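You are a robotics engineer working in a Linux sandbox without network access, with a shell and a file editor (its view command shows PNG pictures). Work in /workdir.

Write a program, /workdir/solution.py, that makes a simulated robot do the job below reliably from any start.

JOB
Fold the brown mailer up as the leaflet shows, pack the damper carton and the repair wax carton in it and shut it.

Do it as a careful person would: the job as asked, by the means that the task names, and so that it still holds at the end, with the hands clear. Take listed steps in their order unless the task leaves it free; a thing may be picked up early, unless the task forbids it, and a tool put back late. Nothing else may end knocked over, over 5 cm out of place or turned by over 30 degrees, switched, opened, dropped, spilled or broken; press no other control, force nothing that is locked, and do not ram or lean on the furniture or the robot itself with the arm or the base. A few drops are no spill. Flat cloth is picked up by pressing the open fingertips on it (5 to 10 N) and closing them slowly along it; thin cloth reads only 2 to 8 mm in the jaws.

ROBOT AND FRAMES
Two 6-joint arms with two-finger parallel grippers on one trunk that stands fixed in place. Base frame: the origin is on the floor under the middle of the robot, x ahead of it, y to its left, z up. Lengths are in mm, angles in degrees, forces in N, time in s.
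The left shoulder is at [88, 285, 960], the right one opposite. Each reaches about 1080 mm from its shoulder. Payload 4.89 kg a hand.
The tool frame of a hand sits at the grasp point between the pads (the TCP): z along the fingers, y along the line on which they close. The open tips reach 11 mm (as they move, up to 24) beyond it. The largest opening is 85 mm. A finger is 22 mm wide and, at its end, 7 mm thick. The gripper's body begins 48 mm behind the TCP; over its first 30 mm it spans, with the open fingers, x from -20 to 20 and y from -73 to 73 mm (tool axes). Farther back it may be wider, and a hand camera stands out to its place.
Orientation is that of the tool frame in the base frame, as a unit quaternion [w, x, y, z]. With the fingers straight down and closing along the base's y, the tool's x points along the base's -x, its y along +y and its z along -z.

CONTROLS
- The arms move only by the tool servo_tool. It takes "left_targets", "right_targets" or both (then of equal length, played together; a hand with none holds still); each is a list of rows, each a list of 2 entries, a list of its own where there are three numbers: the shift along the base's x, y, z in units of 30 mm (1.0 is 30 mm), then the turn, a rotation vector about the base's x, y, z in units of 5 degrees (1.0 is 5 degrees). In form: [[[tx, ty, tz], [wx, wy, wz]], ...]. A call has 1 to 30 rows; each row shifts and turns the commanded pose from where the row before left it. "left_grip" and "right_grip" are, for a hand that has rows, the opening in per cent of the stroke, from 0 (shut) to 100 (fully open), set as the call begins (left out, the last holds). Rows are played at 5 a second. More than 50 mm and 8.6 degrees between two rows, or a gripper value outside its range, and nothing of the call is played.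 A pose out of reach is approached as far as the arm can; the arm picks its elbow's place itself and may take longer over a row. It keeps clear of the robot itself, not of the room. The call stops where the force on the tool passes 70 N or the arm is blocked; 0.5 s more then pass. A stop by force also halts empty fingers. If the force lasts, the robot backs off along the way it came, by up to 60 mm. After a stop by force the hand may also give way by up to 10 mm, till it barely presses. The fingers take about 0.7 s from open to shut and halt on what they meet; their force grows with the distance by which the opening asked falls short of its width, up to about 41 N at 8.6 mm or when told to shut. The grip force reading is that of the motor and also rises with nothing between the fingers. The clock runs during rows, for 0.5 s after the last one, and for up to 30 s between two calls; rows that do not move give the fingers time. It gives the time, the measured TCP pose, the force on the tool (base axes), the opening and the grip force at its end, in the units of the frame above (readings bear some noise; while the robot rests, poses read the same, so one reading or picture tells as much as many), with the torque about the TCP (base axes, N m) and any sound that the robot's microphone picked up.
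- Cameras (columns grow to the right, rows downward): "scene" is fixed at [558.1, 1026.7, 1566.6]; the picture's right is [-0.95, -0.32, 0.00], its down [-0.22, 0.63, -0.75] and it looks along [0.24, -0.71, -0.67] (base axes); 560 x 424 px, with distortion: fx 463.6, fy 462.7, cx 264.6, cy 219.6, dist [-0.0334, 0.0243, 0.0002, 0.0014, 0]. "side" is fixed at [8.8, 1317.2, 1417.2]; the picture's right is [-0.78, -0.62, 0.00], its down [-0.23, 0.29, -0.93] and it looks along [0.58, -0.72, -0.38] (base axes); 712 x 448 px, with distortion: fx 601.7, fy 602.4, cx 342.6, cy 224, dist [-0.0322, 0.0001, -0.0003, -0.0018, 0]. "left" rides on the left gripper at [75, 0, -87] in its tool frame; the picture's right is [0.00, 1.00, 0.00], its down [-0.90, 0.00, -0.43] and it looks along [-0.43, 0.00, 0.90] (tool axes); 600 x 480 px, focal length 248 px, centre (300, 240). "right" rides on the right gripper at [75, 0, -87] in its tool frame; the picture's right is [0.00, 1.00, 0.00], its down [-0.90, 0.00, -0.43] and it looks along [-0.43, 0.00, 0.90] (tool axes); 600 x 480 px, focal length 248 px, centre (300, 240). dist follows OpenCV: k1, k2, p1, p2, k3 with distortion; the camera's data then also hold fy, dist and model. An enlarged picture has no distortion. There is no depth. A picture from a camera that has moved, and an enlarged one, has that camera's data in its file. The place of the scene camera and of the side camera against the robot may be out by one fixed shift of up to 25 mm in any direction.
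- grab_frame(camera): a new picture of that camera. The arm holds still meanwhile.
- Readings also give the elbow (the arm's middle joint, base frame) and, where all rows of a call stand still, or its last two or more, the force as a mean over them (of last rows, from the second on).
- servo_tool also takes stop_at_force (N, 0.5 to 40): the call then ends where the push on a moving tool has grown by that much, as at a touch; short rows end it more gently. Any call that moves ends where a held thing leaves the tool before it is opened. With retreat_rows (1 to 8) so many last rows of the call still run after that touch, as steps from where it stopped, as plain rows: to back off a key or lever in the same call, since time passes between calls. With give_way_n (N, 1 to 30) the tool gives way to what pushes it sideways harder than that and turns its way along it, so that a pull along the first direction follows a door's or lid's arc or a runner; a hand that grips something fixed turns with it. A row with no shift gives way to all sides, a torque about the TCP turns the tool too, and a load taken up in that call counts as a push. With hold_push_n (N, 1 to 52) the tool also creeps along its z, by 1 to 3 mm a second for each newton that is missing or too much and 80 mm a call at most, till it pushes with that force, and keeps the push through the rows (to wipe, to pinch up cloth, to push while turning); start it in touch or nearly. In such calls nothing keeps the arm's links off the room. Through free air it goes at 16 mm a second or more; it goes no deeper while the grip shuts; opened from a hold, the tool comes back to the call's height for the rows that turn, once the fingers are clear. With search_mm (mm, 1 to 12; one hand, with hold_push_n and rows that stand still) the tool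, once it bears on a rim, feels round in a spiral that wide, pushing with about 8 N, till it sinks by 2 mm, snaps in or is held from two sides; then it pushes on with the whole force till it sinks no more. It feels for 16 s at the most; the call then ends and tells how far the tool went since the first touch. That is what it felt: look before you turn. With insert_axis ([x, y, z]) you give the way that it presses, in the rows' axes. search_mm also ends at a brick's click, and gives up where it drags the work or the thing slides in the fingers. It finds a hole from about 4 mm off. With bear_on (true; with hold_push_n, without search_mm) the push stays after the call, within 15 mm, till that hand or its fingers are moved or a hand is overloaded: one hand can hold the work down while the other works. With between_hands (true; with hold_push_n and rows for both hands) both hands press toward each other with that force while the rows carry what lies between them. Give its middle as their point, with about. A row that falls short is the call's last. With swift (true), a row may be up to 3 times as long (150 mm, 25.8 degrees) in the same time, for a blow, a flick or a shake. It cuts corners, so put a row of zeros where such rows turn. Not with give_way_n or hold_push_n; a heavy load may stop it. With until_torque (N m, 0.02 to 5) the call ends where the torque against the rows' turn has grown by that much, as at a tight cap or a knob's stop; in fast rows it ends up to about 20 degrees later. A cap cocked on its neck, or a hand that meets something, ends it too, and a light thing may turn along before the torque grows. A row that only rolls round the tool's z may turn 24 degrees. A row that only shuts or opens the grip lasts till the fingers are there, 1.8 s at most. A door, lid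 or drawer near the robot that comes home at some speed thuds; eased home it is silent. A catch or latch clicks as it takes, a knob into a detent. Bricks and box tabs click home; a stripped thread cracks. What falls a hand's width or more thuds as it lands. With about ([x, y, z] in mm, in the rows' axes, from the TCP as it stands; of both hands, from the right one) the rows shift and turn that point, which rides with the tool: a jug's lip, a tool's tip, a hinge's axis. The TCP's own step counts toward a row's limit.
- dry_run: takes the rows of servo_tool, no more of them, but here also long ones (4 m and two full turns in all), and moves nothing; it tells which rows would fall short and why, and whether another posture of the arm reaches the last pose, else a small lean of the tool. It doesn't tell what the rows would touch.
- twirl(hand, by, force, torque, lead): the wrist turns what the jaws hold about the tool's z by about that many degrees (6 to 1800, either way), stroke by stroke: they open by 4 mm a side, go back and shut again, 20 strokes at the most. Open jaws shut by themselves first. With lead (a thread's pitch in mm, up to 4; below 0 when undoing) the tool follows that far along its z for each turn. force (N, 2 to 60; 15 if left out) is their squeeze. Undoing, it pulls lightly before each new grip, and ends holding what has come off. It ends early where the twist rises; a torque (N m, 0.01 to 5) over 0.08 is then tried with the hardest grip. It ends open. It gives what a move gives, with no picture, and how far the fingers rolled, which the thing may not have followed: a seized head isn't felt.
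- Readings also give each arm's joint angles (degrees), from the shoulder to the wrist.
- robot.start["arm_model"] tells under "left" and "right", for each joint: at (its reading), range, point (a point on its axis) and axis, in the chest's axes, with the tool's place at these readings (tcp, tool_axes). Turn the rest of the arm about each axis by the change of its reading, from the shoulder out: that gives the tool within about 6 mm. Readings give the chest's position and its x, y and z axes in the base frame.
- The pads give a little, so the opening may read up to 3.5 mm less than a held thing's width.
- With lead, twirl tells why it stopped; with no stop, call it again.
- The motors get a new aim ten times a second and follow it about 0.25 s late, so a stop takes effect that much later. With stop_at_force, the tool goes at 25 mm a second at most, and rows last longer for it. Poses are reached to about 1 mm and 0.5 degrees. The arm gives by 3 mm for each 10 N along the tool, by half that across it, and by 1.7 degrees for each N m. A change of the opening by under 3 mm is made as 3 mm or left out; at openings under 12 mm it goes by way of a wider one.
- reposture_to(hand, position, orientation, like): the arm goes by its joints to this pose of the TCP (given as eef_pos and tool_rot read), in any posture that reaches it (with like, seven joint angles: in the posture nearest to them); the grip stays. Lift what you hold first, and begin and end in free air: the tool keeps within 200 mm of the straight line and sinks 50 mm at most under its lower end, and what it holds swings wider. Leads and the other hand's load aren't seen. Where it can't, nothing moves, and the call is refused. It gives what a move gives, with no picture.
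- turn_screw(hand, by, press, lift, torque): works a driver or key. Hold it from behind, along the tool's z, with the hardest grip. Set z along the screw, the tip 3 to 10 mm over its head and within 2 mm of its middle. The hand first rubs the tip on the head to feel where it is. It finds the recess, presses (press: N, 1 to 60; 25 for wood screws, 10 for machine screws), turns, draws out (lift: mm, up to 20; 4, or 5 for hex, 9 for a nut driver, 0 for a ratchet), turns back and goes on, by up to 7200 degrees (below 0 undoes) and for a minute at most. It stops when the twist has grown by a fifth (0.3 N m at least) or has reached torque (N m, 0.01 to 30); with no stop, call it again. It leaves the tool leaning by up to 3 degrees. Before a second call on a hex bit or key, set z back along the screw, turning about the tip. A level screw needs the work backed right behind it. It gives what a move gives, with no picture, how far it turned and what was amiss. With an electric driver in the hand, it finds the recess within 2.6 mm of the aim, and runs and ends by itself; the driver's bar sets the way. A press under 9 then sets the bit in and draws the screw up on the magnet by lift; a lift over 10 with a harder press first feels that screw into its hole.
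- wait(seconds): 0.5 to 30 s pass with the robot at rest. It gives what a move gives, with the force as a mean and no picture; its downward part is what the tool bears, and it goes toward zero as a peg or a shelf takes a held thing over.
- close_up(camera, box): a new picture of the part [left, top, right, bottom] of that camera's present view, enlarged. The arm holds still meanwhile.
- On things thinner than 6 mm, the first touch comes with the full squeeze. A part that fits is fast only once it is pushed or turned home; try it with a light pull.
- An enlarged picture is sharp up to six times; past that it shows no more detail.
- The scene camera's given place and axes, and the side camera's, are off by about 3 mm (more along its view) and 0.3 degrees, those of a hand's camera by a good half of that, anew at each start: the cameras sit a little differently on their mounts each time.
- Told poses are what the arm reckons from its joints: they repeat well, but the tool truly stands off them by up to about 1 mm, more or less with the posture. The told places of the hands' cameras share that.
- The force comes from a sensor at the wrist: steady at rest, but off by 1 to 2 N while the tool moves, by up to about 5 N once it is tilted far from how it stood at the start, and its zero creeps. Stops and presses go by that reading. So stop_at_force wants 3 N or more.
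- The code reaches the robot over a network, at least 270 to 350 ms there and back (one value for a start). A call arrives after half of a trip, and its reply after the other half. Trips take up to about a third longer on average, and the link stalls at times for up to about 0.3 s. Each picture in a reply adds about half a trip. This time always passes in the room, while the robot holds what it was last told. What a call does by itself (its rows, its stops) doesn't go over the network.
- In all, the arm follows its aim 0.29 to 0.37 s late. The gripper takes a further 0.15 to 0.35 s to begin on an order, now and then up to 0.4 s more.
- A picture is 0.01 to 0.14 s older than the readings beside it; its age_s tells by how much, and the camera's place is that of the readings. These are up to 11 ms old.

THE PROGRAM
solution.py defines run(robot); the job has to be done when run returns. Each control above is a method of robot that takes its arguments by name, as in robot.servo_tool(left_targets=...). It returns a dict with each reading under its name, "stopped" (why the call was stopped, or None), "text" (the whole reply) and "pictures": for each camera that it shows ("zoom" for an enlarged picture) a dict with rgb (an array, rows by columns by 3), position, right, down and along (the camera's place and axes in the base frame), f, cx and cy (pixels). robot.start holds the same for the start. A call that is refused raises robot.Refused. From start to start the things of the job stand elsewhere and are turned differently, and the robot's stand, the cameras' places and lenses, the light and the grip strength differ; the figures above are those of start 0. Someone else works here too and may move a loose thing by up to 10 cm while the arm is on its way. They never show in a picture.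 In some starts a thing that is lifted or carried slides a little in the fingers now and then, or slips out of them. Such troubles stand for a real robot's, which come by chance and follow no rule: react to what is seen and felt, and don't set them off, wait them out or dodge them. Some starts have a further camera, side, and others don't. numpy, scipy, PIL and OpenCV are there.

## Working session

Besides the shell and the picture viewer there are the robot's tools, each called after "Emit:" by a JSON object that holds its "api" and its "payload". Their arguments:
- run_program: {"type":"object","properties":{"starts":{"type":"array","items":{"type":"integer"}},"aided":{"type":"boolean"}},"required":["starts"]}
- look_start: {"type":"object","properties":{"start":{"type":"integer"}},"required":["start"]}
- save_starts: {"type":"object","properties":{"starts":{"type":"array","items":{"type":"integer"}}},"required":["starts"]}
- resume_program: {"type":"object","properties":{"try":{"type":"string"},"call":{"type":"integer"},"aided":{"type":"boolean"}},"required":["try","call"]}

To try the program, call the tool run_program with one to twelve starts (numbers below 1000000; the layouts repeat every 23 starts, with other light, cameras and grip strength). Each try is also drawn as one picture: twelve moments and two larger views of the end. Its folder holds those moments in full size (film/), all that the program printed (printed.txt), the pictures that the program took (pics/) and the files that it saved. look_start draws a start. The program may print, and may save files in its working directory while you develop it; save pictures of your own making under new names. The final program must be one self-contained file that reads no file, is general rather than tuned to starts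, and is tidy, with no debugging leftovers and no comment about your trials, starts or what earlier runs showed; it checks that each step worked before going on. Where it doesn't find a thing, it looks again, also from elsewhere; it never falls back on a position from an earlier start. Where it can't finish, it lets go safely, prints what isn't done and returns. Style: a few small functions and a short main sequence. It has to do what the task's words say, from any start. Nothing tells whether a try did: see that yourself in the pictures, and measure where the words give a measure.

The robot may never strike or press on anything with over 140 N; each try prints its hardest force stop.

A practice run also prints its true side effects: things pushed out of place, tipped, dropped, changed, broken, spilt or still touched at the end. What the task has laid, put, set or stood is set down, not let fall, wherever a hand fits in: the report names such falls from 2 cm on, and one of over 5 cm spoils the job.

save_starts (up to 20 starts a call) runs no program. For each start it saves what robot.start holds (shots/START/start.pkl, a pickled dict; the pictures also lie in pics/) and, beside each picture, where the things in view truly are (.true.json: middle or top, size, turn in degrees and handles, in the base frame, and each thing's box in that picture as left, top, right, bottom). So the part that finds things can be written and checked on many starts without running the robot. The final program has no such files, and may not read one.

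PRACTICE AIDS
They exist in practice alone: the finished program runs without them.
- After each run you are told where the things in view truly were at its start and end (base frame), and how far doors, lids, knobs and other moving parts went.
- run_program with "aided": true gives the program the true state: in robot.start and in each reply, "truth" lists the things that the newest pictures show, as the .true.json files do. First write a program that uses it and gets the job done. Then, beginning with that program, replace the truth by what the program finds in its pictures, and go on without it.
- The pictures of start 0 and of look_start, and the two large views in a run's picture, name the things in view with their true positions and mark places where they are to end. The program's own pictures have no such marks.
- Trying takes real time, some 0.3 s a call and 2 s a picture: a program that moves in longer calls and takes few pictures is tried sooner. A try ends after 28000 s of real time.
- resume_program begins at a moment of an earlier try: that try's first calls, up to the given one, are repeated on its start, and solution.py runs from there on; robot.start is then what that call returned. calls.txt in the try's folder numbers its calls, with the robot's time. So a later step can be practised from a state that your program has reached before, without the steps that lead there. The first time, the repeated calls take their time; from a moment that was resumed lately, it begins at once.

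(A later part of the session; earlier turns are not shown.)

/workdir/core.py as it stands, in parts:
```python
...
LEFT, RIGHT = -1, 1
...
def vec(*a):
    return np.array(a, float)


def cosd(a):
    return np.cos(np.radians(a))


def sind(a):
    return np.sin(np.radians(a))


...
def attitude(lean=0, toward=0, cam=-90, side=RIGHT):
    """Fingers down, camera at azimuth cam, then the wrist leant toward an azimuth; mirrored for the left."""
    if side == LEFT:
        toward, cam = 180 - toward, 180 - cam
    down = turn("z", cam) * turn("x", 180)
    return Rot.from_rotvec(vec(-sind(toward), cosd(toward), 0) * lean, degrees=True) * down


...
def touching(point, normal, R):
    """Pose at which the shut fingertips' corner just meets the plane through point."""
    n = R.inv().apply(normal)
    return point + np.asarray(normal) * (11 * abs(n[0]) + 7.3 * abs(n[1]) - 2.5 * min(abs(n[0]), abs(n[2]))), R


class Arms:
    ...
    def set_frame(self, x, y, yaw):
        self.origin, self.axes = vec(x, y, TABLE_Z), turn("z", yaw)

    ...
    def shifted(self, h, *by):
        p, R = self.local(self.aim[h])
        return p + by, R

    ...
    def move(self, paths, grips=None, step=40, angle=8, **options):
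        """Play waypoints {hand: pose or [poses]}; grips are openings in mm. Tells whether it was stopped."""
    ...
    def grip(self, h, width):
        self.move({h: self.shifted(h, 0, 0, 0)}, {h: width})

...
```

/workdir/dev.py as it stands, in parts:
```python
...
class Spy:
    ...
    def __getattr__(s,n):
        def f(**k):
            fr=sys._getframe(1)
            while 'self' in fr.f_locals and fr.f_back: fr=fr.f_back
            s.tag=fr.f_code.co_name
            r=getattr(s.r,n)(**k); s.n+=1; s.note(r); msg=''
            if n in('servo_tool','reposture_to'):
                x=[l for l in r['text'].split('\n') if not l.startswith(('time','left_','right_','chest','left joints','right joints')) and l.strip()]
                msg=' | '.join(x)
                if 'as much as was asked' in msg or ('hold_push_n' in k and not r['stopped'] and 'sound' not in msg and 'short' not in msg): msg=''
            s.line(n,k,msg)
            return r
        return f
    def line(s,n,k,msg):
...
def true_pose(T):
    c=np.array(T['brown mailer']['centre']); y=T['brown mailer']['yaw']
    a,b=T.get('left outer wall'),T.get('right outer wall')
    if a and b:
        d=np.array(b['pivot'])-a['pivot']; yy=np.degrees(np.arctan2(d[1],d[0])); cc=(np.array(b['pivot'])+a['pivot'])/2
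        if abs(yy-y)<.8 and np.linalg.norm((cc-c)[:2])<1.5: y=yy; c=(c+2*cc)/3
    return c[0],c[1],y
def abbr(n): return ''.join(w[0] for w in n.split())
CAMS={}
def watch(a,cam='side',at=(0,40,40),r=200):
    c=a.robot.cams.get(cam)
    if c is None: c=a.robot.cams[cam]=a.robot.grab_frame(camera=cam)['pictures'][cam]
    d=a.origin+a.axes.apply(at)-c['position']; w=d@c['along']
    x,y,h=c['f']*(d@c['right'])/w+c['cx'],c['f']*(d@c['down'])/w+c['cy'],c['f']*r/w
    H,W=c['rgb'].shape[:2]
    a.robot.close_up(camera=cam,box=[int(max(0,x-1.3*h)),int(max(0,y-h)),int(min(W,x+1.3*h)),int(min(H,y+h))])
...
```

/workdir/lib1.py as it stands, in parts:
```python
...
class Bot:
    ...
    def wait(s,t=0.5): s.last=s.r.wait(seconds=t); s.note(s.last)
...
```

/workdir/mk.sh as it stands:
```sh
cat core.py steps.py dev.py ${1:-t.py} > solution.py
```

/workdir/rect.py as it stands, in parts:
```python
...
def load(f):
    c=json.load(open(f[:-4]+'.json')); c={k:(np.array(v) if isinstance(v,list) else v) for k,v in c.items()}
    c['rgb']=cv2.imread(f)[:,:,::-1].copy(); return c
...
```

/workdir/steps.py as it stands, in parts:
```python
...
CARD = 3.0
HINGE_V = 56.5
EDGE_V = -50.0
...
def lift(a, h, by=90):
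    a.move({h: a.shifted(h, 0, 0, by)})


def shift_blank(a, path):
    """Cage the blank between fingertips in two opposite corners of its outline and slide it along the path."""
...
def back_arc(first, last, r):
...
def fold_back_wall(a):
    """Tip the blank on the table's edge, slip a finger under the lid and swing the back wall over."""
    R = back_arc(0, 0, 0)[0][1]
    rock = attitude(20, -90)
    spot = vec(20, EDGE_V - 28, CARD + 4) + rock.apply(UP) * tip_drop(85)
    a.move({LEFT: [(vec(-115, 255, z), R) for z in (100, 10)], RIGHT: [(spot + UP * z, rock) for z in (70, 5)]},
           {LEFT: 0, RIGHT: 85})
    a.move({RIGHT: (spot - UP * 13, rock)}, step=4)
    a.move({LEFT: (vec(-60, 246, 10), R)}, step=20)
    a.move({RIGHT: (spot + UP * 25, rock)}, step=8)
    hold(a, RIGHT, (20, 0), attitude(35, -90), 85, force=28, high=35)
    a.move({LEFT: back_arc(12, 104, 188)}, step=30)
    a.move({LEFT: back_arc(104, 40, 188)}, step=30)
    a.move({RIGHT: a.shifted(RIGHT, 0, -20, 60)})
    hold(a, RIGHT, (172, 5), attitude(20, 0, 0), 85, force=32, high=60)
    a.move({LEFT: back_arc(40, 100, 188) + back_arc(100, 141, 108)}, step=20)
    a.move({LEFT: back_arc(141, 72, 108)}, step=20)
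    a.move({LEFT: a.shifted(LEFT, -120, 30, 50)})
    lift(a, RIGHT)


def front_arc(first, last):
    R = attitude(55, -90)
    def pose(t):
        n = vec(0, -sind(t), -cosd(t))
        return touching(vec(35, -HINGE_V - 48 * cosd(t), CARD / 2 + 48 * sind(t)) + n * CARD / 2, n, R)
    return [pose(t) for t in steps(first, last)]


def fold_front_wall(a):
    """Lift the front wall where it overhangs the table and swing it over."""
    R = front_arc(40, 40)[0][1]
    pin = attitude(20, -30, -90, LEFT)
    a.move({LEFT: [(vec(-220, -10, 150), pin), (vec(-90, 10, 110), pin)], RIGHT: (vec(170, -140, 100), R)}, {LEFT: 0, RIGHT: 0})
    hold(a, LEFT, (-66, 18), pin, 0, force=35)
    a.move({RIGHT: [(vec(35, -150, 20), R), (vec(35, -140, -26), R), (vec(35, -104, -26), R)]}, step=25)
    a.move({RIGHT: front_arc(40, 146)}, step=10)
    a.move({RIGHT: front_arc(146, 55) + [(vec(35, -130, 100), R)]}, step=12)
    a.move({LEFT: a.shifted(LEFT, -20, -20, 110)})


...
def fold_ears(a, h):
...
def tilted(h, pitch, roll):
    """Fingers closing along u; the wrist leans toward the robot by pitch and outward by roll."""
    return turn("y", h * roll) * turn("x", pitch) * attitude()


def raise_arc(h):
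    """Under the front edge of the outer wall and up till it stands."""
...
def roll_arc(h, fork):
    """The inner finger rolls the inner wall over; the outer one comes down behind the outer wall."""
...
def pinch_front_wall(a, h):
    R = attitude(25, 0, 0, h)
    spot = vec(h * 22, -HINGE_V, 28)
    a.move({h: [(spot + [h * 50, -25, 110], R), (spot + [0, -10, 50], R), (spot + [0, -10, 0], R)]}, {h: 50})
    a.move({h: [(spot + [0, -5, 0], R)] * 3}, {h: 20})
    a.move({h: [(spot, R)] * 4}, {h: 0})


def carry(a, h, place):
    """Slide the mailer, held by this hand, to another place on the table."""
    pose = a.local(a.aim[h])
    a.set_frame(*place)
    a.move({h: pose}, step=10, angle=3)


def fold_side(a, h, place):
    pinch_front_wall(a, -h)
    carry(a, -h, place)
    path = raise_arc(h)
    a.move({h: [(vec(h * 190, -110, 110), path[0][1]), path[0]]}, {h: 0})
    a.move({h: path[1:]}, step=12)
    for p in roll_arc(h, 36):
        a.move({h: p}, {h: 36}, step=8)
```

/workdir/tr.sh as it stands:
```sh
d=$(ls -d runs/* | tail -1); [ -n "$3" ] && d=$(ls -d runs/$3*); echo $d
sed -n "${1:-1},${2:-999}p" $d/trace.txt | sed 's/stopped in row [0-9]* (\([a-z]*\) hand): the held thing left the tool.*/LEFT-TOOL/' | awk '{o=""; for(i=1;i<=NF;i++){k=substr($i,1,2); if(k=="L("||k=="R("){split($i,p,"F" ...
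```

Emit:
{"api": "resume_program", "payload": {"try": "runs/024_start9", "call": 117, "aided": true}}

```text
start 9: the program ran to its end; ended at 330 s after 13 calls; force stops 0; side effects: sm mailer front is still touched; picture: runs/025_start9/film.png
truly, at the start (base frame, mm): brown mailer middle [709.0, 235.0, 741.0], turned -90.0 degrees; damper carton middle [816.0, -109.0, 761.0], turned 84.0 degrees; brown mailer inside top [713.0, 235.0, 743.0], turned -90.0 degrees; repair wax carton middle [737.0, -101.0, 760.0], turned 84.0 degrees; brown mailer left front ear middle [622.0, 350.0, 741.0], turned to -0.0 degrees (shut 90.0, open 0.0); brown mailer front wall middle [621.0, 235.0, 741.0], turned to 0.0 degrees (shut 90.0, open 0.0); brown mailer left outer wall middle [708.0, 360.0, 741.0], turned to -0.0 degrees (shut 90.0, open 0.0); brown mailer left wall top middle [708.0, 395.0, 741.0], turned to 0.0 degrees (shut 90.0, open 0.0); brown mailer left inner wall middle [708.0, 429.0, 741.0], turned to 0.0 degrees (shut 90.0, open 0.0); brown mailer right front ear middle [622.0, 120.0, 741.0], turned to -0.0 degrees (shut 90.0, open 0.0); brown mailer left back ear middle [795.0, 350.0, 741.0], turned to 0.0 degrees (shut 90.0, open 0.0); brown mailer back wall middle [797.0, 235.0, 741.0], turned to -0.0 degrees (shut 90.0, open 0.0); brown mailer right outer wall middle [709.0, 110.0, 741.0], turned to -0.0 degrees (shut 90.0, open 0.0); brown mailer right wall top middle [709.0, 75.0, 741.0], turned to 0.0 degrees (shut 90.0, open 0.0); brown mailer right back ear middle [796.0, 120.0, 741.0], turned to 0.0 degrees (shut 90.0, open 0.0); brown mailer right inner wall middle [709.0, 41.0, 741.0], turned to 0.0 degrees (shut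 90.0, open 0.0)
truly, at the end (base frame, mm): brown mailer middle [606.0, 262.0, 742.0], turned -90.0 degrees; damper carton middle [816.0, -109.0, 761.0], turned 84.0 degrees; brown mailer inside top [610.0, 262.0, 743.0], turned -90.0 degrees; repair wax carton middle [737.0, -101.0, 760.0], turned 84.0 degrees; brown mailer front wall middle [550.0, 262.0, 773.0], turned to 89.8 degrees (shut 90.0, open 0.0); brown mailer left front ear middle [575.0, 352.0, 772.0], turned to 89.7 degrees (shut 90.0, open 0.0); brown mailer right lid wing middle [673.0, 157.0, 859.0], turned to 0.0 degrees (shut 90.0, open 0.0); brown mailer right wall top middle [607.0, 172.0, 806.0], turned to 75.4 degrees (shut 90.0, open 0.0); brown mailer left back ear middle [640.0, 353.0, 774.0], turned to 87.8 degrees (shut 90.0, open 0.0); brown mailer left outer wall middle [606.0, 387.0, 742.0], turned to 0.7 degrees (shut 90.0, open 0.0); brown mailer right inner wall middle [607.0, 176.0, 775.0], turned to 103.7 degrees (shut 90.0, open 0.0); brown mailer back wall middle [666.0, 263.0, 773.0], turned to 85.0 degrees (shut 90.0, open 0.0); brown mailer right outer wall middle [607.0, 169.0, 773.0], turned to 89.7 degrees (shut 90.0, open 0.0); brown mailer lid middle [673.0, 263.0, 859.0], turned to 0.5 degrees (shut 90.0, open 0.0); brown mailer right front ear middle [575.0, 172.0, 772.0], turned to 89.5 degrees (shut 90.0, open 0.0); brown mailer right back ear middle [641.0, 172.0, 774.0], turned to 89.5 degrees (shut 90.0, open 0.0)
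truly, parts that move: brown mailer left front ear turns from 90 (shut) to 0 (open) degrees: -0 at the start, -0 to 89.8 on the way, 89.7 at the end; brown mailer front wall turns from 90 (shut) to 0 (open) degrees: 0 at the start, 0 to 91.7 on the way, 89.8 at the end; brown mailer left outer wall turns from 90 (shut) to 0 (open) degrees: -0 at the start, -0 to 0.8 on the way, 0.7 at the end; brown mailer left wall top turns from 90 (shut) to 0 (open) degrees: 0 at the start, -0.4 to 0 on the way, -0.4 at the end; brown mailer left inner wall turns from 90 (shut) to 0 (open) degrees: 0 at the start, 0 to 0 on the way, 0 at the end; brown mailer right front ear turns from 90 (shut) to 0 (open) degrees: -0 at the start, -0 to 90.8 on the way, 89.5 at the end; brown mailer left back ear turns from 90 (shut) to 0 (open) degrees: 0 at the start, 0 to 87.9 on the way, 87.8 at the end; brown mailer back wall turns from 90 (shut) to 0 (open) degrees: -0 at the start, -0 to 86.5 on the way, 85 at the end
```

```bash
cd /workdir && ./tr.sh 1; ls runs/025*/pics
```

```text
runs/025_start9
1 main R(81,-4,22)w28F-1,-1,1 dam:371,209,21 y174 t0 rep:363,130,20 y174 t0 riw=62 rwt=95 row=89 rfe=91 fw=90 rbe=89 lfe=90 bw=85 lbe=88 low=1 M=0,0,2y0t0
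2 main R(85,-5,22)w22 riw=81 rwt=83 rfe=89 M=0,-1,2y0t0 !LEFT-TOOL
3 main R(85,-5,22)w23
4 main R(85,-4,22)w19 riw=86 rwt=82 rfe=90 M=0,0,2y0t0
5 main R(87,-5,22)w18 riw=93 rwt=77
6 main R(89,-5,22)w12 riw=106 rwt=70 row=90 rbe=90 M=-1,-1,2y0t0 !LEFT-TOOL
7 main R(89,-5,22)w12
8 main R(90,-5,22)w10 riw=109 rwt=69
9 main R(90,-5,22)w9 riw=110 rwt=71
10 main R(90,-5,22)w40 riw=104 rwt=75 M=0,-1,2y0t0
11 lift R(90,-5,133)w40
12 watch
13 watch
157_zoom.json
157_zoom.png
170_side.json
170_side.png
171_zoom.json
171_zoom.png
```

View /workdir/runs/025_start9/pics/171_zoom.png

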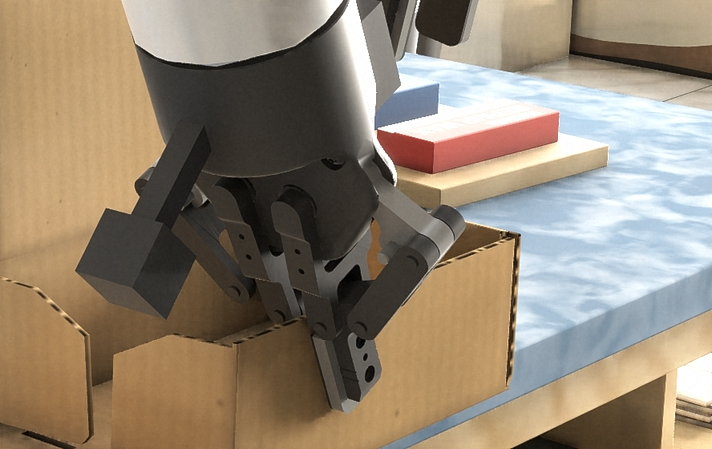

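```bash
cd /workdir && tail -15 runs/025_start9/calls.txt; cat runs/025_start9/printed.txt; python - <<'E'
import pickle
L=pickle.load(open('runs/025_start9/log.pkl','rb'))
T=L[-1][3]
for k in ('right inner wall','right wall top','right outer wall','inside'): print(T[k])
E
```

```text
116 307.8 s grab_frame
117 308.4 s close_up
118 310.3 s servo_tool
119 312.7 s servo_tool
120 313.9 s servo_tool
121 315.4 s servo_tool
122 317.0 s servo_tool
123 319.4 s servo_tool
124 320.6 s servo_tool
125 322.6 s servo_tool
126 324.5 s servo_tool
127 326.8 s servo_tool
128 328.3 s servo_tool
129 328.7 s grab_frame
130 329.3 s close_up
{'name': 'brown mailer right inner wall', 'centre': [607.0, 176.0, 775.0], 'handles': [[607.0, 176.0, 752.0]], 'moves': 'turns', 'axis': [-1.0, 0.0, 0.0], 'pivot': [607.0, 175.0, 806.0], 'now': 103.9, 'shut_open': [90.0, 0.0]}
{'name': 'brown mailer right wall top', 'centre': [607.0, 172.0, 806.0], 'moves': 'turns', 'axis': [-1.0, 0.0, 0.0], 'pivot': [607.0, 169.0, 805.0], 'now': 75.2, 'shut_open': [90.0, 0.0]}
{'name': 'brown mailer right outer wall', 'centre': [607.0, 169.0, 773.0], 'moves': 'turns', 'axis': [-1.0, 0.0, 0.0], 'pivot': [607.0, 169.0, 742.0], 'now': 89.7, 'shut_open': [90.0, 0.0]}
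{'name': 'brown mailer inside', 'top': [610.0, 262.0, 743.0], 'size': [142.0, 86.0], 'yaw': -90.0}
```

```bash
cd /workdir && python - <<'E'
s=open('dev.py').read()
s=s.replace("""            s.line(n,k,msg)
""","""                snd=[l for l in r['text'].split('\\n') if re.search('sound|click|thud|heard',l)]
                if snd: msg='SND '+' '.join(snd)[:80]+' '+msg
                if snd and not s.prev.get('keys'): s.prev['keys']=1; print({k:v for k,v in r.items() if not k.startswith(('left_','right_','truth','pic','chest'))})
            s.line(n,k,msg)
""")
open('dev.py','w').write(s)
E
cat > t.py <<'E'
def main(a,r):
    a.set_frame(607,262,-90); h=RIGHT
    for w in (28, 22, 18, 15, 12):
        a.move({h: [(vec(h * np.interp(w, [10, 36], [89.8, 77.5]), -5, 22), tilted(h, 12, 0))] * 3}, {h: w}, step=4)
    a.move({h: [(vec(h * 89.8, -5, 22), tilted(h, 12, 0))] * 3},{h:40})
    lift(a, h, 70)
    R=attitude(10,-90,-90)
    a.move({h:[(vec(89,0,80),R)]*3},{h:0})
    for f in (4,8,16):
        a.move({h:(vec(89,0,55),R)},stop_at_force=f)
        r.wait(seconds=.5)
    a.move({h:(vec(89,0,80),R)})
    r.wait(seconds=5)
    lift(a, h, 70)
    watch(a,'scene',(60,0,50),90)
E
./mk.sh
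```

```text
(no output)
```

Emit:
{"api": "resume_program", "payload": {"try": "runs/024_start9", "call": 117, "aided": true}}

```text
start 9: the program ran to its end; ended at 342 s after 19 calls; force stops 0; side effects: sm mailer front is still touched; picture: runs/026_start9/film.png
truly, at the start (base frame, mm): brown mailer middle [709.0, 235.0, 741.0], turned -90.0 degrees; damper carton middle [816.0, -109.0, 761.0], turned 84.0 degrees; brown mailer inside top [713.0, 235.0, 743.0], turned -90.0 degrees; repair wax carton middle [737.0, -101.0, 760.0], turned 84.0 degrees; brown mailer left front ear middle [622.0, 350.0, 741.0], turned to -0.0 degrees (shut 90.0, open 0.0); brown mailer front wall middle [621.0, 235.0, 741.0], turned to 0.0 degrees (shut 90.0, open 0.0); brown mailer left outer wall middle [708.0, 360.0, 741.0], turned to -0.0 degrees (shut 90.0, open 0.0); brown mailer left wall top middle [708.0, 395.0, 741.0], turned to 0.0 degrees (shut 90.0, open 0.0); brown mailer left inner wall middle [708.0, 429.0, 741.0], turned to 0.0 degrees (shut 90.0, open 0.0); brown mailer right front ear middle [622.0, 120.0, 741.0], turned to -0.0 degrees (shut 90.0, open 0.0); brown mailer left back ear middle [795.0, 350.0, 741.0], turned to 0.0 degrees (shut 90.0, open 0.0); brown mailer back wall middle [797.0, 235.0, 741.0], turned to -0.0 degrees (shut 90.0, open 0.0); brown mailer right outer wall middle [709.0, 110.0, 741.0], turned to -0.0 degrees (shut 90.0, open 0.0); brown mailer right wall top middle [709.0, 75.0, 741.0], turned to 0.0 degrees (shut 90.0, open 0.0); brown mailer right back ear middle [796.0, 120.0, 741.0], turned to 0.0 degrees (shut 90.0, open 0.0); brown mailer right inner wall middle [709.0, 41.0, 741.0],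 turned to 0.0 degrees (shut 90.0, open 0.0)
truly, at the end (base frame, mm): brown mailer middle [606.0, 262.0, 742.0], turned -90.0 degrees; damper carton middle [816.0, -109.0, 761.0], turned 84.0 degrees; brown mailer inside top [610.0, 262.0, 743.0], turned -90.0 degrees; repair wax carton middle [737.0, -101.0, 760.0], turned 84.0 degrees; brown mailer front wall middle [550.0, 262.0, 773.0], turned to 89.7 degrees (shut 90.0, open 0.0); brown mailer left front ear middle [575.0, 352.0, 772.0], turned to 89.7 degrees (shut 90.0, open 0.0); brown mailer right lid wing middle [675.0, 157.0, 859.0], turned to 0.0 degrees (shut 90.0, open 0.0); brown mailer right inner wall middle [607.0, 161.0, 806.0], turned to 60.4 degrees (shut 90.0, open 0.0); brown mailer left back ear middle [641.0, 353.0, 774.0], turned to 87.8 degrees (shut 90.0, open 0.0); brown mailer left outer wall middle [606.0, 387.0, 742.0], turned to 0.7 degrees (shut 90.0, open 0.0); brown mailer back wall middle [666.0, 263.0, 773.0], turned to 84.2 degrees (shut 90.0, open 0.0); brown mailer tuck flap middle [682.0, 263.0, 941.0], turned to 1.1 degrees (shut 90.0, open 0.0); brown mailer right front ear middle [575.0, 172.0, 772.0], turned to 89.3 degrees (shut 90.0, open 0.0); brown mailer right wall top middle [607.0, 131.0, 794.0], turned to 52.9 degrees (shut 90.0, open 0.0); brown mailer lid middle [675.0, 263.0, 859.0], turned to 0.5 degrees (shut 90.0, open 0.0); brown mailer right back ear middle [642.0, 171.0, 774.0], turned to 86.1 degrees (shut 90.0, open 0.0)
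truly, parts that move: brown mailer left front ear turns from 90 (shut) to 0 (open) degrees: -0 at the start, -0 to 89.8 on the way, 89.7 at the end; brown mailer front wall turns from 90 (shut) to 0 (open) degrees: 0 at the start, 0 to 90 on the way, 89.7 at the end; brown mailer left outer wall turns from 90 (shut) to 0 (open) degrees: -0 at the start, -0 to 0.7 on the way, 0.7 at the end; brown mailer left wall top turns from 90 (shut) to 0 (open) degrees: 0 at the start, -0.4 to 0 on the way, -0.4 at the end; brown mailer left inner wall turns from 90 (shut) to 0 (open) degrees: 0 at the start, 0 to 0 on the way, 0 at the end; brown mailer right front ear turns from 90 (shut) to 0 (open) degrees: -0 at the start, -0 to 90.8 on the way, 89.3 at the end; brown mailer left back ear turns from 90 (shut) to 0 (open) degrees: 0 at the start, 0 to 87.9 on the way, 87.8 at the end; brown mailer back wall turns from 90 (shut) to 0 (open) degrees: -0 at the start, -0 to 85.2 on the way, 84.2 at the end
```

```bash
cd /workdir && ./tr.sh 1; cat runs/026*/printed.txt | cut -c1-1200; ls runs/026*/pics
```

```text
runs/026_start9
1 main R(81,-4,22)w28F-1,-1,1 dam:371,209,21 y174 t0 rep:363,130,20 y174 t0 riw=62 rwt=95 row=89 rfe=91 fw=90 lfe=90 bw=85 lbe=88 low=1 M=0,0,2y0t0
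2 main R(84,-5,23)w23 riw=70 rwt=93 rfe=90 M=0,-1,2y0t0
3 main R(85,-5,23)w21F-3,-1,3 riw=78 rwt=87
4 main L(-22,-57,29)w3F3,0,0 R(87,-5,23)w18F-3,0,4 riw=91 rwt=78
5 main R(89,-5,24)w14F-1,-1,4 riw=103 rwt=72 row=90
6 main R(90,-5,22)w40 rwt=71
7 lift R(90,-5,92)w40
8 main R(89,0,80)
9 main R(88,0,69)F-1,0,2 riw=102 rwt=72 row=89
10 main
11 main R(88,0,69)F-1,0,2
12 main
13 main R(88,0,69)F-1,1,2 riw=101
14 main R(89,1,69)F-2,-1,3
15 main R(90,0,80)
16 main riw=60 rwt=53 row=51 rfe=89
17 lift R(90,0,150) bw=84 tf=1
18 watch
19 watch rbe=86
158_zoom.json
158_zoom.png
177_scene.json
177_scene.png
178_zoom.json
178_zoom.png
```

```bash
cd /workdir && cat > t.py <<'E'
def main(a,r):
    a.set_frame(607,262,-90); h=RIGHT
    for w in (28, 20, 14, 0):
        a.move({h: [(vec(h * np.interp(w, [10, 36], [89.8, 77.5]), -5, 22), tilted(h, 12, 0))] * 3}, {h: w}, step=4)
    for dz in (2,4,6):
        a.move({h: [(vec(h * 89.8, -5, 22-dz), tilted(h, 12, 0))] * 2})
    a.move({h: [a.shifted(h,0,0,0)] * 3},{h:40})
    lift(a, h, 70)
    r.wait(seconds=10)
    R=attitude(10,-90,-90)
    a.move({h:[(vec(88,0,80),R)]*3},{h:0})
    for z in (68,66,64,62):
        a.move({h:(vec(88,0,z),R)},step=4)
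    a.move({h:(vec(88,0,80),R)})
    r.wait(seconds=10)
    lift(a, h, 70)
    a.grip(-h, 40)
    a.move({-h: a.shifted(-h, -h * 50, -10, 110)})
    watch(a,'side',(60,0,30),70)
E
./mk.sh
```

```text
(no output)
```

Emit:
{"api": "resume_program", "payload": {"try": "runs/024_start9", "call": 117, "aided": true}}

```text
start 9: the program ran to its end; ended at 360 s after 22 calls; force stops 0; side effects: none; picture: runs/027_start9/film.png
truly, at the start (base frame, mm): brown mailer middle [709.0, 235.0, 741.0], turned -90.0 degrees; damper carton middle [816.0, -109.0, 761.0], turned 84.0 degrees; brown mailer inside top [713.0, 235.0, 743.0], turned -90.0 degrees; repair wax carton middle [737.0, -101.0, 760.0], turned 84.0 degrees; brown mailer left front ear middle [622.0, 350.0, 741.0], turned to -0.0 degrees (shut 90.0, open 0.0); brown mailer front wall middle [621.0, 235.0, 741.0], turned to 0.0 degrees (shut 90.0, open 0.0); brown mailer left outer wall middle [708.0, 360.0, 741.0], turned to -0.0 degrees (shut 90.0, open 0.0); brown mailer left wall top middle [708.0, 395.0, 741.0], turned to 0.0 degrees (shut 90.0, open 0.0); brown mailer left inner wall middle [708.0, 429.0, 741.0], turned to 0.0 degrees (shut 90.0, open 0.0); brown mailer right front ear middle [622.0, 120.0, 741.0], turned to -0.0 degrees (shut 90.0, open 0.0); brown mailer left back ear middle [795.0, 350.0, 741.0], turned to 0.0 degrees (shut 90.0, open 0.0); brown mailer back wall middle [797.0, 235.0, 741.0], turned to -0.0 degrees (shut 90.0, open 0.0); brown mailer right outer wall middle [709.0, 110.0, 741.0], turned to -0.0 degrees (shut 90.0, open 0.0); brown mailer right wall top middle [709.0, 75.0, 741.0], turned to 0.0 degrees (shut 90.0, open 0.0); brown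 mailer right back ear middle [796.0, 120.0, 741.0], turned to 0.0 degrees (shut 90.0, open 0.0); brown mailer right inner wall middle [709.0, 41.0, 741.0], turned to 0.0 degrees (shut 90.0, open 0.0)
truly, at the end (base frame, mm): brown mailer middle [606.0, 262.0, 741.0], turned -90.0 degrees; damper carton middle [816.0, -109.0, 761.0], turned 84.0 degrees; brown mailer inside top [610.0, 262.0, 743.0], turned -90.0 degrees; repair wax carton middle [737.0, -101.0, 760.0], turned 84.0 degrees; brown mailer right lid wing middle [667.0, 157.0, 860.0], turned to 0.0 degrees (shut 90.0, open 0.0); brown mailer right wall top middle [607.0, 172.0, 805.0], turned to 80.4 degrees (shut 90.0, open 0.0); brown mailer tuck flap middle [668.0, 263.0, 942.0], turned to 1.1 degrees (shut 90.0, open 0.0); brown mailer lid middle [667.0, 263.0, 859.0], turned to 0.5 degrees (shut 90.0, open 0.0); brown mailer left front ear middle [575.0, 352.0, 772.0], turned to 89.7 degrees (shut 90.0, open 0.0); brown mailer left lid wing middle [666.0, 368.0, 860.0], turned to 0.0 degrees (shut 90.0, open 0.0); brown mailer right inner wall middle [607.0, 176.0, 775.0], turned to 98.9 degrees (shut 90.0, open 0.0); brown mailer right outer wall middle [607.0, 169.0, 773.0], turned to 89.6 degrees (shut 90.0, open 0.0); brown mailer right front ear middle [575.0, 172.0, 772.0], turned to 89.5 degrees (shut 90.0, open 0.0); brown mailer right back ear middle [639.0, 172.0, 773.0], turned to 89.5 degrees (shut 90.0, open 0.0); brown mailer front wall middle [550.0, 262.0, 773.0], turned to 89.9 degrees (shut 90.0, open 0.0); brown mailer left back ear middle [639.0, 353.0, 773.0], turned to 87.8 degrees (shut 90.0, open 0.0)
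truly, parts that move: brown mailer left front ear turns from 90 (shut) to 0 (open) degrees: -0 at the start, -0 to 89.8 on the way, 89.7 at the end; brown mailer front wall turns from 90 (shut) to 0 (open) degrees: 0 at the start, 0 to 89.9 on the way, 89.9 at the end; brown mailer left outer wall turns from 90 (shut) to 0 (open) degrees: -0 at the start, -0 to 0.7 on the way, 0.7 at the end; brown mailer left wall top turns from 90 (shut) to 0 (open) degrees: 0 at the start, -0.4 to 0 on the way, -0.4 at the end; brown mailer left inner wall turns from 90 (shut) to 0 (open) degrees: 0 at the start, 0 to 0 on the way, 0 at the end; brown mailer right front ear turns from 90 (shut) to 0 (open) degrees: -0 at the start, -0 to 90.8 on the way, 89.5 at the end; brown mailer left back ear turns from 90 (shut) to 0 (open) degrees: 0 at the start, 0 to 87.9 on the way, 87.8 at the end; brown mailer back wall turns from 90 (shut) to 0 (open) degrees: -0 at the start, -0 to 88 on the way, 88 at the end
{'stopped': None, 'text': "time: 339.3\nleft_eef_pos: [549.7, 294.3, 790.3]\nleft_tool_rot: [0.155, 0.689, 0.692, -0.152]\nleft_force: [0.3, -0.1, -0.2]\nleft_moment: [-0.02, 0.02, -0.02]\nleft_width: 2.9\nleft_grasp_force: 39.9\nleft_joint angles: [-13.2, 22.6, 0.0, 125.4, 142.2, 65.6, -104.2]\nleft_elbow: [221.2, 450.1, 1351.9]\nright_eef_pos: [602.4, 174.6, 831.7]\nright_tool_rot: [0.086, -0.001, 0.996, -0.003]\nright_force: [-0.7, 0.4, 3.6]\nright_moment: [-0.03, -0.05, 0.0]\nright_width: 0.0\nright_grasp_force: 34.2\nright_joint angles: [40.0, 48.9, 0.0, 68.8, 125.1, 96.5, 39.5]\nright_elbow: [301.1, -209.0, 1240.1]\nright joints allow a turn about the tool's z of: [130.0, -210.0]\nchest position: [-0.1, -0.0, 959.9]\nchest axes: [[1.0, 0.0, 0.0001], [0.0, 1.0, 0.0], [-0.0001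, 0.0, 1.0]]\nheard: click, click", 'time': 339.3, "right joints allow a turn about the tool's z of": [130.0, -210.0], 'heard': 'click, click'}
```

```bash
cd /workdir && ./tr.sh 1; cat runs/027*/printed.txt | cut -c1-1200; ls runs/027*/pics
```

```text
runs/027_start9
1 main R(81,-4,22)w28F-2,-1,0 dam:371,209,21 y174 t0 rep:363,130,20 y174 t0 riw=62 rwt=95 row=89 rfe=91 fw=90 lfe=90 bw=85 lbe=88 low=1 M=0,-1,2y0t0
2 main L(-22,-57,29)w3F2,0,0 R(85,-4,23)w23F-3,0,1 riw=71 rwt=92 rfe=90
3 main R(88,-5,24)w16F-3,0,3 riw=96 rwt=75
4 main R(90,-5,24)w9F-1,-1,4 riw=110 rwt=70 row=90
5 main R(90,-5,24)w9F0,-2,8
6 main R(90,-5,24)w9F0,-2,11
7 main R(90,-5,24)w9F2,-3,16
8 main R(90,-5,24)w40 riw=104 rwt=75
9 lift R(90,-4,86)w40
10 main riw=103 rwt=76
11 main R(88,-1,80)
12 main R(88,-1,69) riw=102 rwt=77
13 main R(88,0,68)F0,-1,4 riw=99 rwt=80 bw=86 !SND heard: click, click heard: click, click
14 main R(87,0,68)F0,-1,8 bw=88
15 main R(87,0,68)F0,-2,11
16 main R(88,-1,80)
17 main
18 lift R(88,0,150) tf=1
19 main L(-22,-57,29)w40 M=0,-1,1y0t0
20 main L(-72,-67,139)w40
21 watch rbe=90
22 watch
{'stopped': None, 'text': "time: 339.3\nleft_eef_pos: [549.7, 294.3, 790.3]\nleft_tool_rot: [0.155, 0.689, 0.692, -0.152]\nleft_force: [0.3, -0.1, -0.2]\nleft_moment: [-0.02, 0.02, -0.02]\nleft_width: 2.9\nleft_grasp_force: 39.9\nleft_joint angles: [-13.2, 22.6, 0.0, 125.4, 142.2, 65.6, -104.2]\nleft_elbow: [221.2, 450.1, 1351.9]\nright_eef_pos: [602.4, 174.6, 831.7]\nright_tool_rot: [0.086, -0.001, 0.996, -0.003]\nright_force: [-0.7, 0.4, 3.6]\nright_moment: [-0.03, -0.05, 0.0]\nright_width: 0.0\nright_grasp_force: 34.2\nright_joint angles: [40.0, 48.9, 0.0, 68.8, 125.1, 96.5, 39.5]\nright_elbow: [301.1, -209.0, 1240.1]\nright joints allow a turn about the tool's z of: [130.0, -210.0]\nchest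 position: [-0.1, -0.0, 959.9]\nchest axes: [[1.0, 0.0, 0.0001], [0.0, 1.0, 0.0], [-0.0001, 0.0, 1.0]]\nheard: click, click", 'time': 339.3, "right joints allow a turn about the tool's z of": [130.0, -210.0], 'heard': 'click, click'}
158_zoom.json
158_zoom.png
181_side.json
181_side.png
182_zoom.json
182_zoom.png
```

```bash
cd /workdir
python - <<'E'
s=open('steps.py').read()
a=s.index("    a.move({LEFT: back_arc(40, 100, 188) + back_arc(100, 141, 108)}, step=20)"); b=s.index("def front_arc")
s=s[:a]+'''    a.move({LEFT: back_arc(40, 100, 188) + back_arc(100, 134, 108)}, step=20)
    crease(a, LEFT, 1, attitude(25, 30, -60, LEFT), 36)
    a.move({LEFT: back_arc(125, 60, 70)}, step=12)
    a.move({LEFT: a.shifted(LEFT, -140, 30, 50)})
    lift(a, RIGHT)


def on_wall(h, end, angle, r, R):
    """Fingertips on the outside of the front (end -1) or back (end 1) wall, r from its hinge."""
    n = vec(0, end * sind(angle), -cosd(angle))
    return touching(vec(h * 32, end * (HINGE_V + r * cosd(angle)), CARD / 2 + r * sind(angle)) + n * CARD / 2, n, R)


def crease(a, h, end, R, force):
    """Press the folded-over wall down, so that it springs back no further than upright."""
    a.move({h: [on_wall(h, end, 134, 70, R), on_wall(h, end, 137, 56, R)]}, step=10)
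    a.move({h: a.shifted(h, 0, -end * 5, -22)}, stop_at_force=force)
    a.move({h: on_wall(h, end, 125, 54, R)}, step=8)


'''+s[b:]
s=s.replace('''    a.move({RIGHT: front_arc(40, 146)}, step=10)
    a.move({RIGHT: front_arc(146, 55) + [(vec(35, -130, 100), R)]}, step=12)
''','''    a.move({RIGHT: front_arc(40, 134)}, step=10)
    crease(a, RIGHT, -1, attitude(35, -80), 25)
    a.move({RIGHT: front_arc(125, 55) + [(vec(35, -130, 100), R)]}, step=12)
''')
s=s.replace("a.move({h: [on_wall(h, end, 134, 70, R), on_wall(h, end, 137, 56, R)]}, step=10)","a.move({h: on_wall(h, end, 136, 56, R)}, step=10)")
a=s.index("def fold_side")
s=s[:a]+'''def right_back_wall(a, h):
    """Push the back wall upright again, while the other hand holds the front wall."""
    R = attitude(50, 25, -65, h)
    way = [(vec(h * 215, -20, 110), R), (vec(h * 215, 110, 90), R), (vec(h * 130, 110, 48), R),
           touching(vec(h * 75, 90, 48), vec(0, 1, 0), R)]
    a.move({h: way}, {h: 0})
    a.move({h: touching(vec(h * 75, 56, 48), vec(0, 1, 0), R)}, step=6)
    a.move({h: way[::-1]}, step=25)


def roll_side(a, h):
    path = raise_arc(h)
    a.move({h: [(vec(h * 190, -110, 110), path[0][1]), path[0]]}, {h: 0})
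    a.move({h: path[1:]}, step=12)
    a.move({h: [a.shifted(h, 0, 0, 0)] + roll_arc(h, 36)}, {h: 36}, step=8)
    for w in (28, 20, 14, 0):
        a.move({h: [(vec(h * np.interp(w, [10, 36], [89.8, 77.5]), -5, 22), tilted(h, 12, 0))] * 3}, {h: w}, step=4)
    a.move({h: [a.shifted(h, 0, 0, 0)] * 3}, {h: 40})
    lift(a, h, 62)
    R = attitude(10, -90)
    a.move({h: [(vec(h * 88, 0, 78), R)] * 3}, {h: 0})
    a.move({h: [(vec(h * 88, 0, 62), R)] * 2}, step=3)
    a.move({h: a.shifted(h, h * 40, -30, 80)})


def fold_side(a, h, place):
    pinch_front_wall(a, -h)
    if place:
        carry(a, -h, place)
        right_back_wall(a, h)
    roll_side(a, h)
    a.grip(-h, 40)
    a.move({-h: [a.shifted(-h, 0, 0, 50), a.shifted(-h, -h * 80, -10, 110)]})
'''
s=s.replace('''    a.move({h: [(spot + [h * 50, -25, 110], R), (spot + [0, -10, 50], R), (spot + [0, -10, 0], R)]}, {h: 50})
    a.move({h: [(spot + [0, -5, 0], R)] * 3}, {h: 20})''','''    a.move({h: [(spot + [h * 50, -25, 110], R), (spot + [0, -12, 50], R), (spot + [0, -12, 0], R)]}, {h: 60})
    a.move({h: [(spot + [0, -5, 0], R)] * 3}, {h: 20})''')
open('steps.py','w').write(s)
s=open('dev.py').read()
s=s.replace("def abbr(n)",'''FAR={(752,47),(759,68),(787,192),(732,288),(729,207),(769,134),(780,240),(750,272),(776,98)}
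def true_edge(T):
    c=T['brown mailer']['centre']; return 625 if any(abs(c[0]-x)+abs(c[1]-y)<4 for x,y in FAR) else 575
def abbr(n)''')
s=s.replace("""                if snd and not s.prev.get('keys'): s.prev['keys']=1; print({k:v for k,v in r.items() if not k.startswith(('left_','right_','truth','pic','chest'))})\n""","")
s=s.replace("""                snd=[l for l in r['text'].split('\\n') if re.search('sound|click|thud|heard',l)]
                if snd: msg='SND '+' '.join(snd)[:80]+' '+msg
""","""                if r.get('heard') and 'heard' not in msg: msg='heard: '+r['heard']+' '+msg
""")
open('dev.py','w').write(s)
E
cat > t.py <<'E'
def main(a,r):
    p=true_pose(r.T); edge=true_edge(r.T); y=np.clip(p[1],150,260)
    a.set_frame(*p)
    shift_blank(a,[p,(edge-EDGE_V,y,-90)])
    def fix():
        watch(a,'scene',(0,0,30),170); a.set_frame(*true_pose(r.T)); print(a.robot.n,{abbr(k):round(v['now']) for k,v in r.T.items() if 'now' in v and abs(v['now'])>2})
    fix(); fold_back_wall(a)
    fix(); fold_front_wall(a)
    fix(); fold_ears(a,RIGHT)
    fix(); fold_ears(a,LEFT)
    fix(); fold_side(a,RIGHT,(edge+32,y,-90))
    fix(); fold_side(a,LEFT,None)
    fix()
E
./mk.sh
```

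```text
(no output)
```

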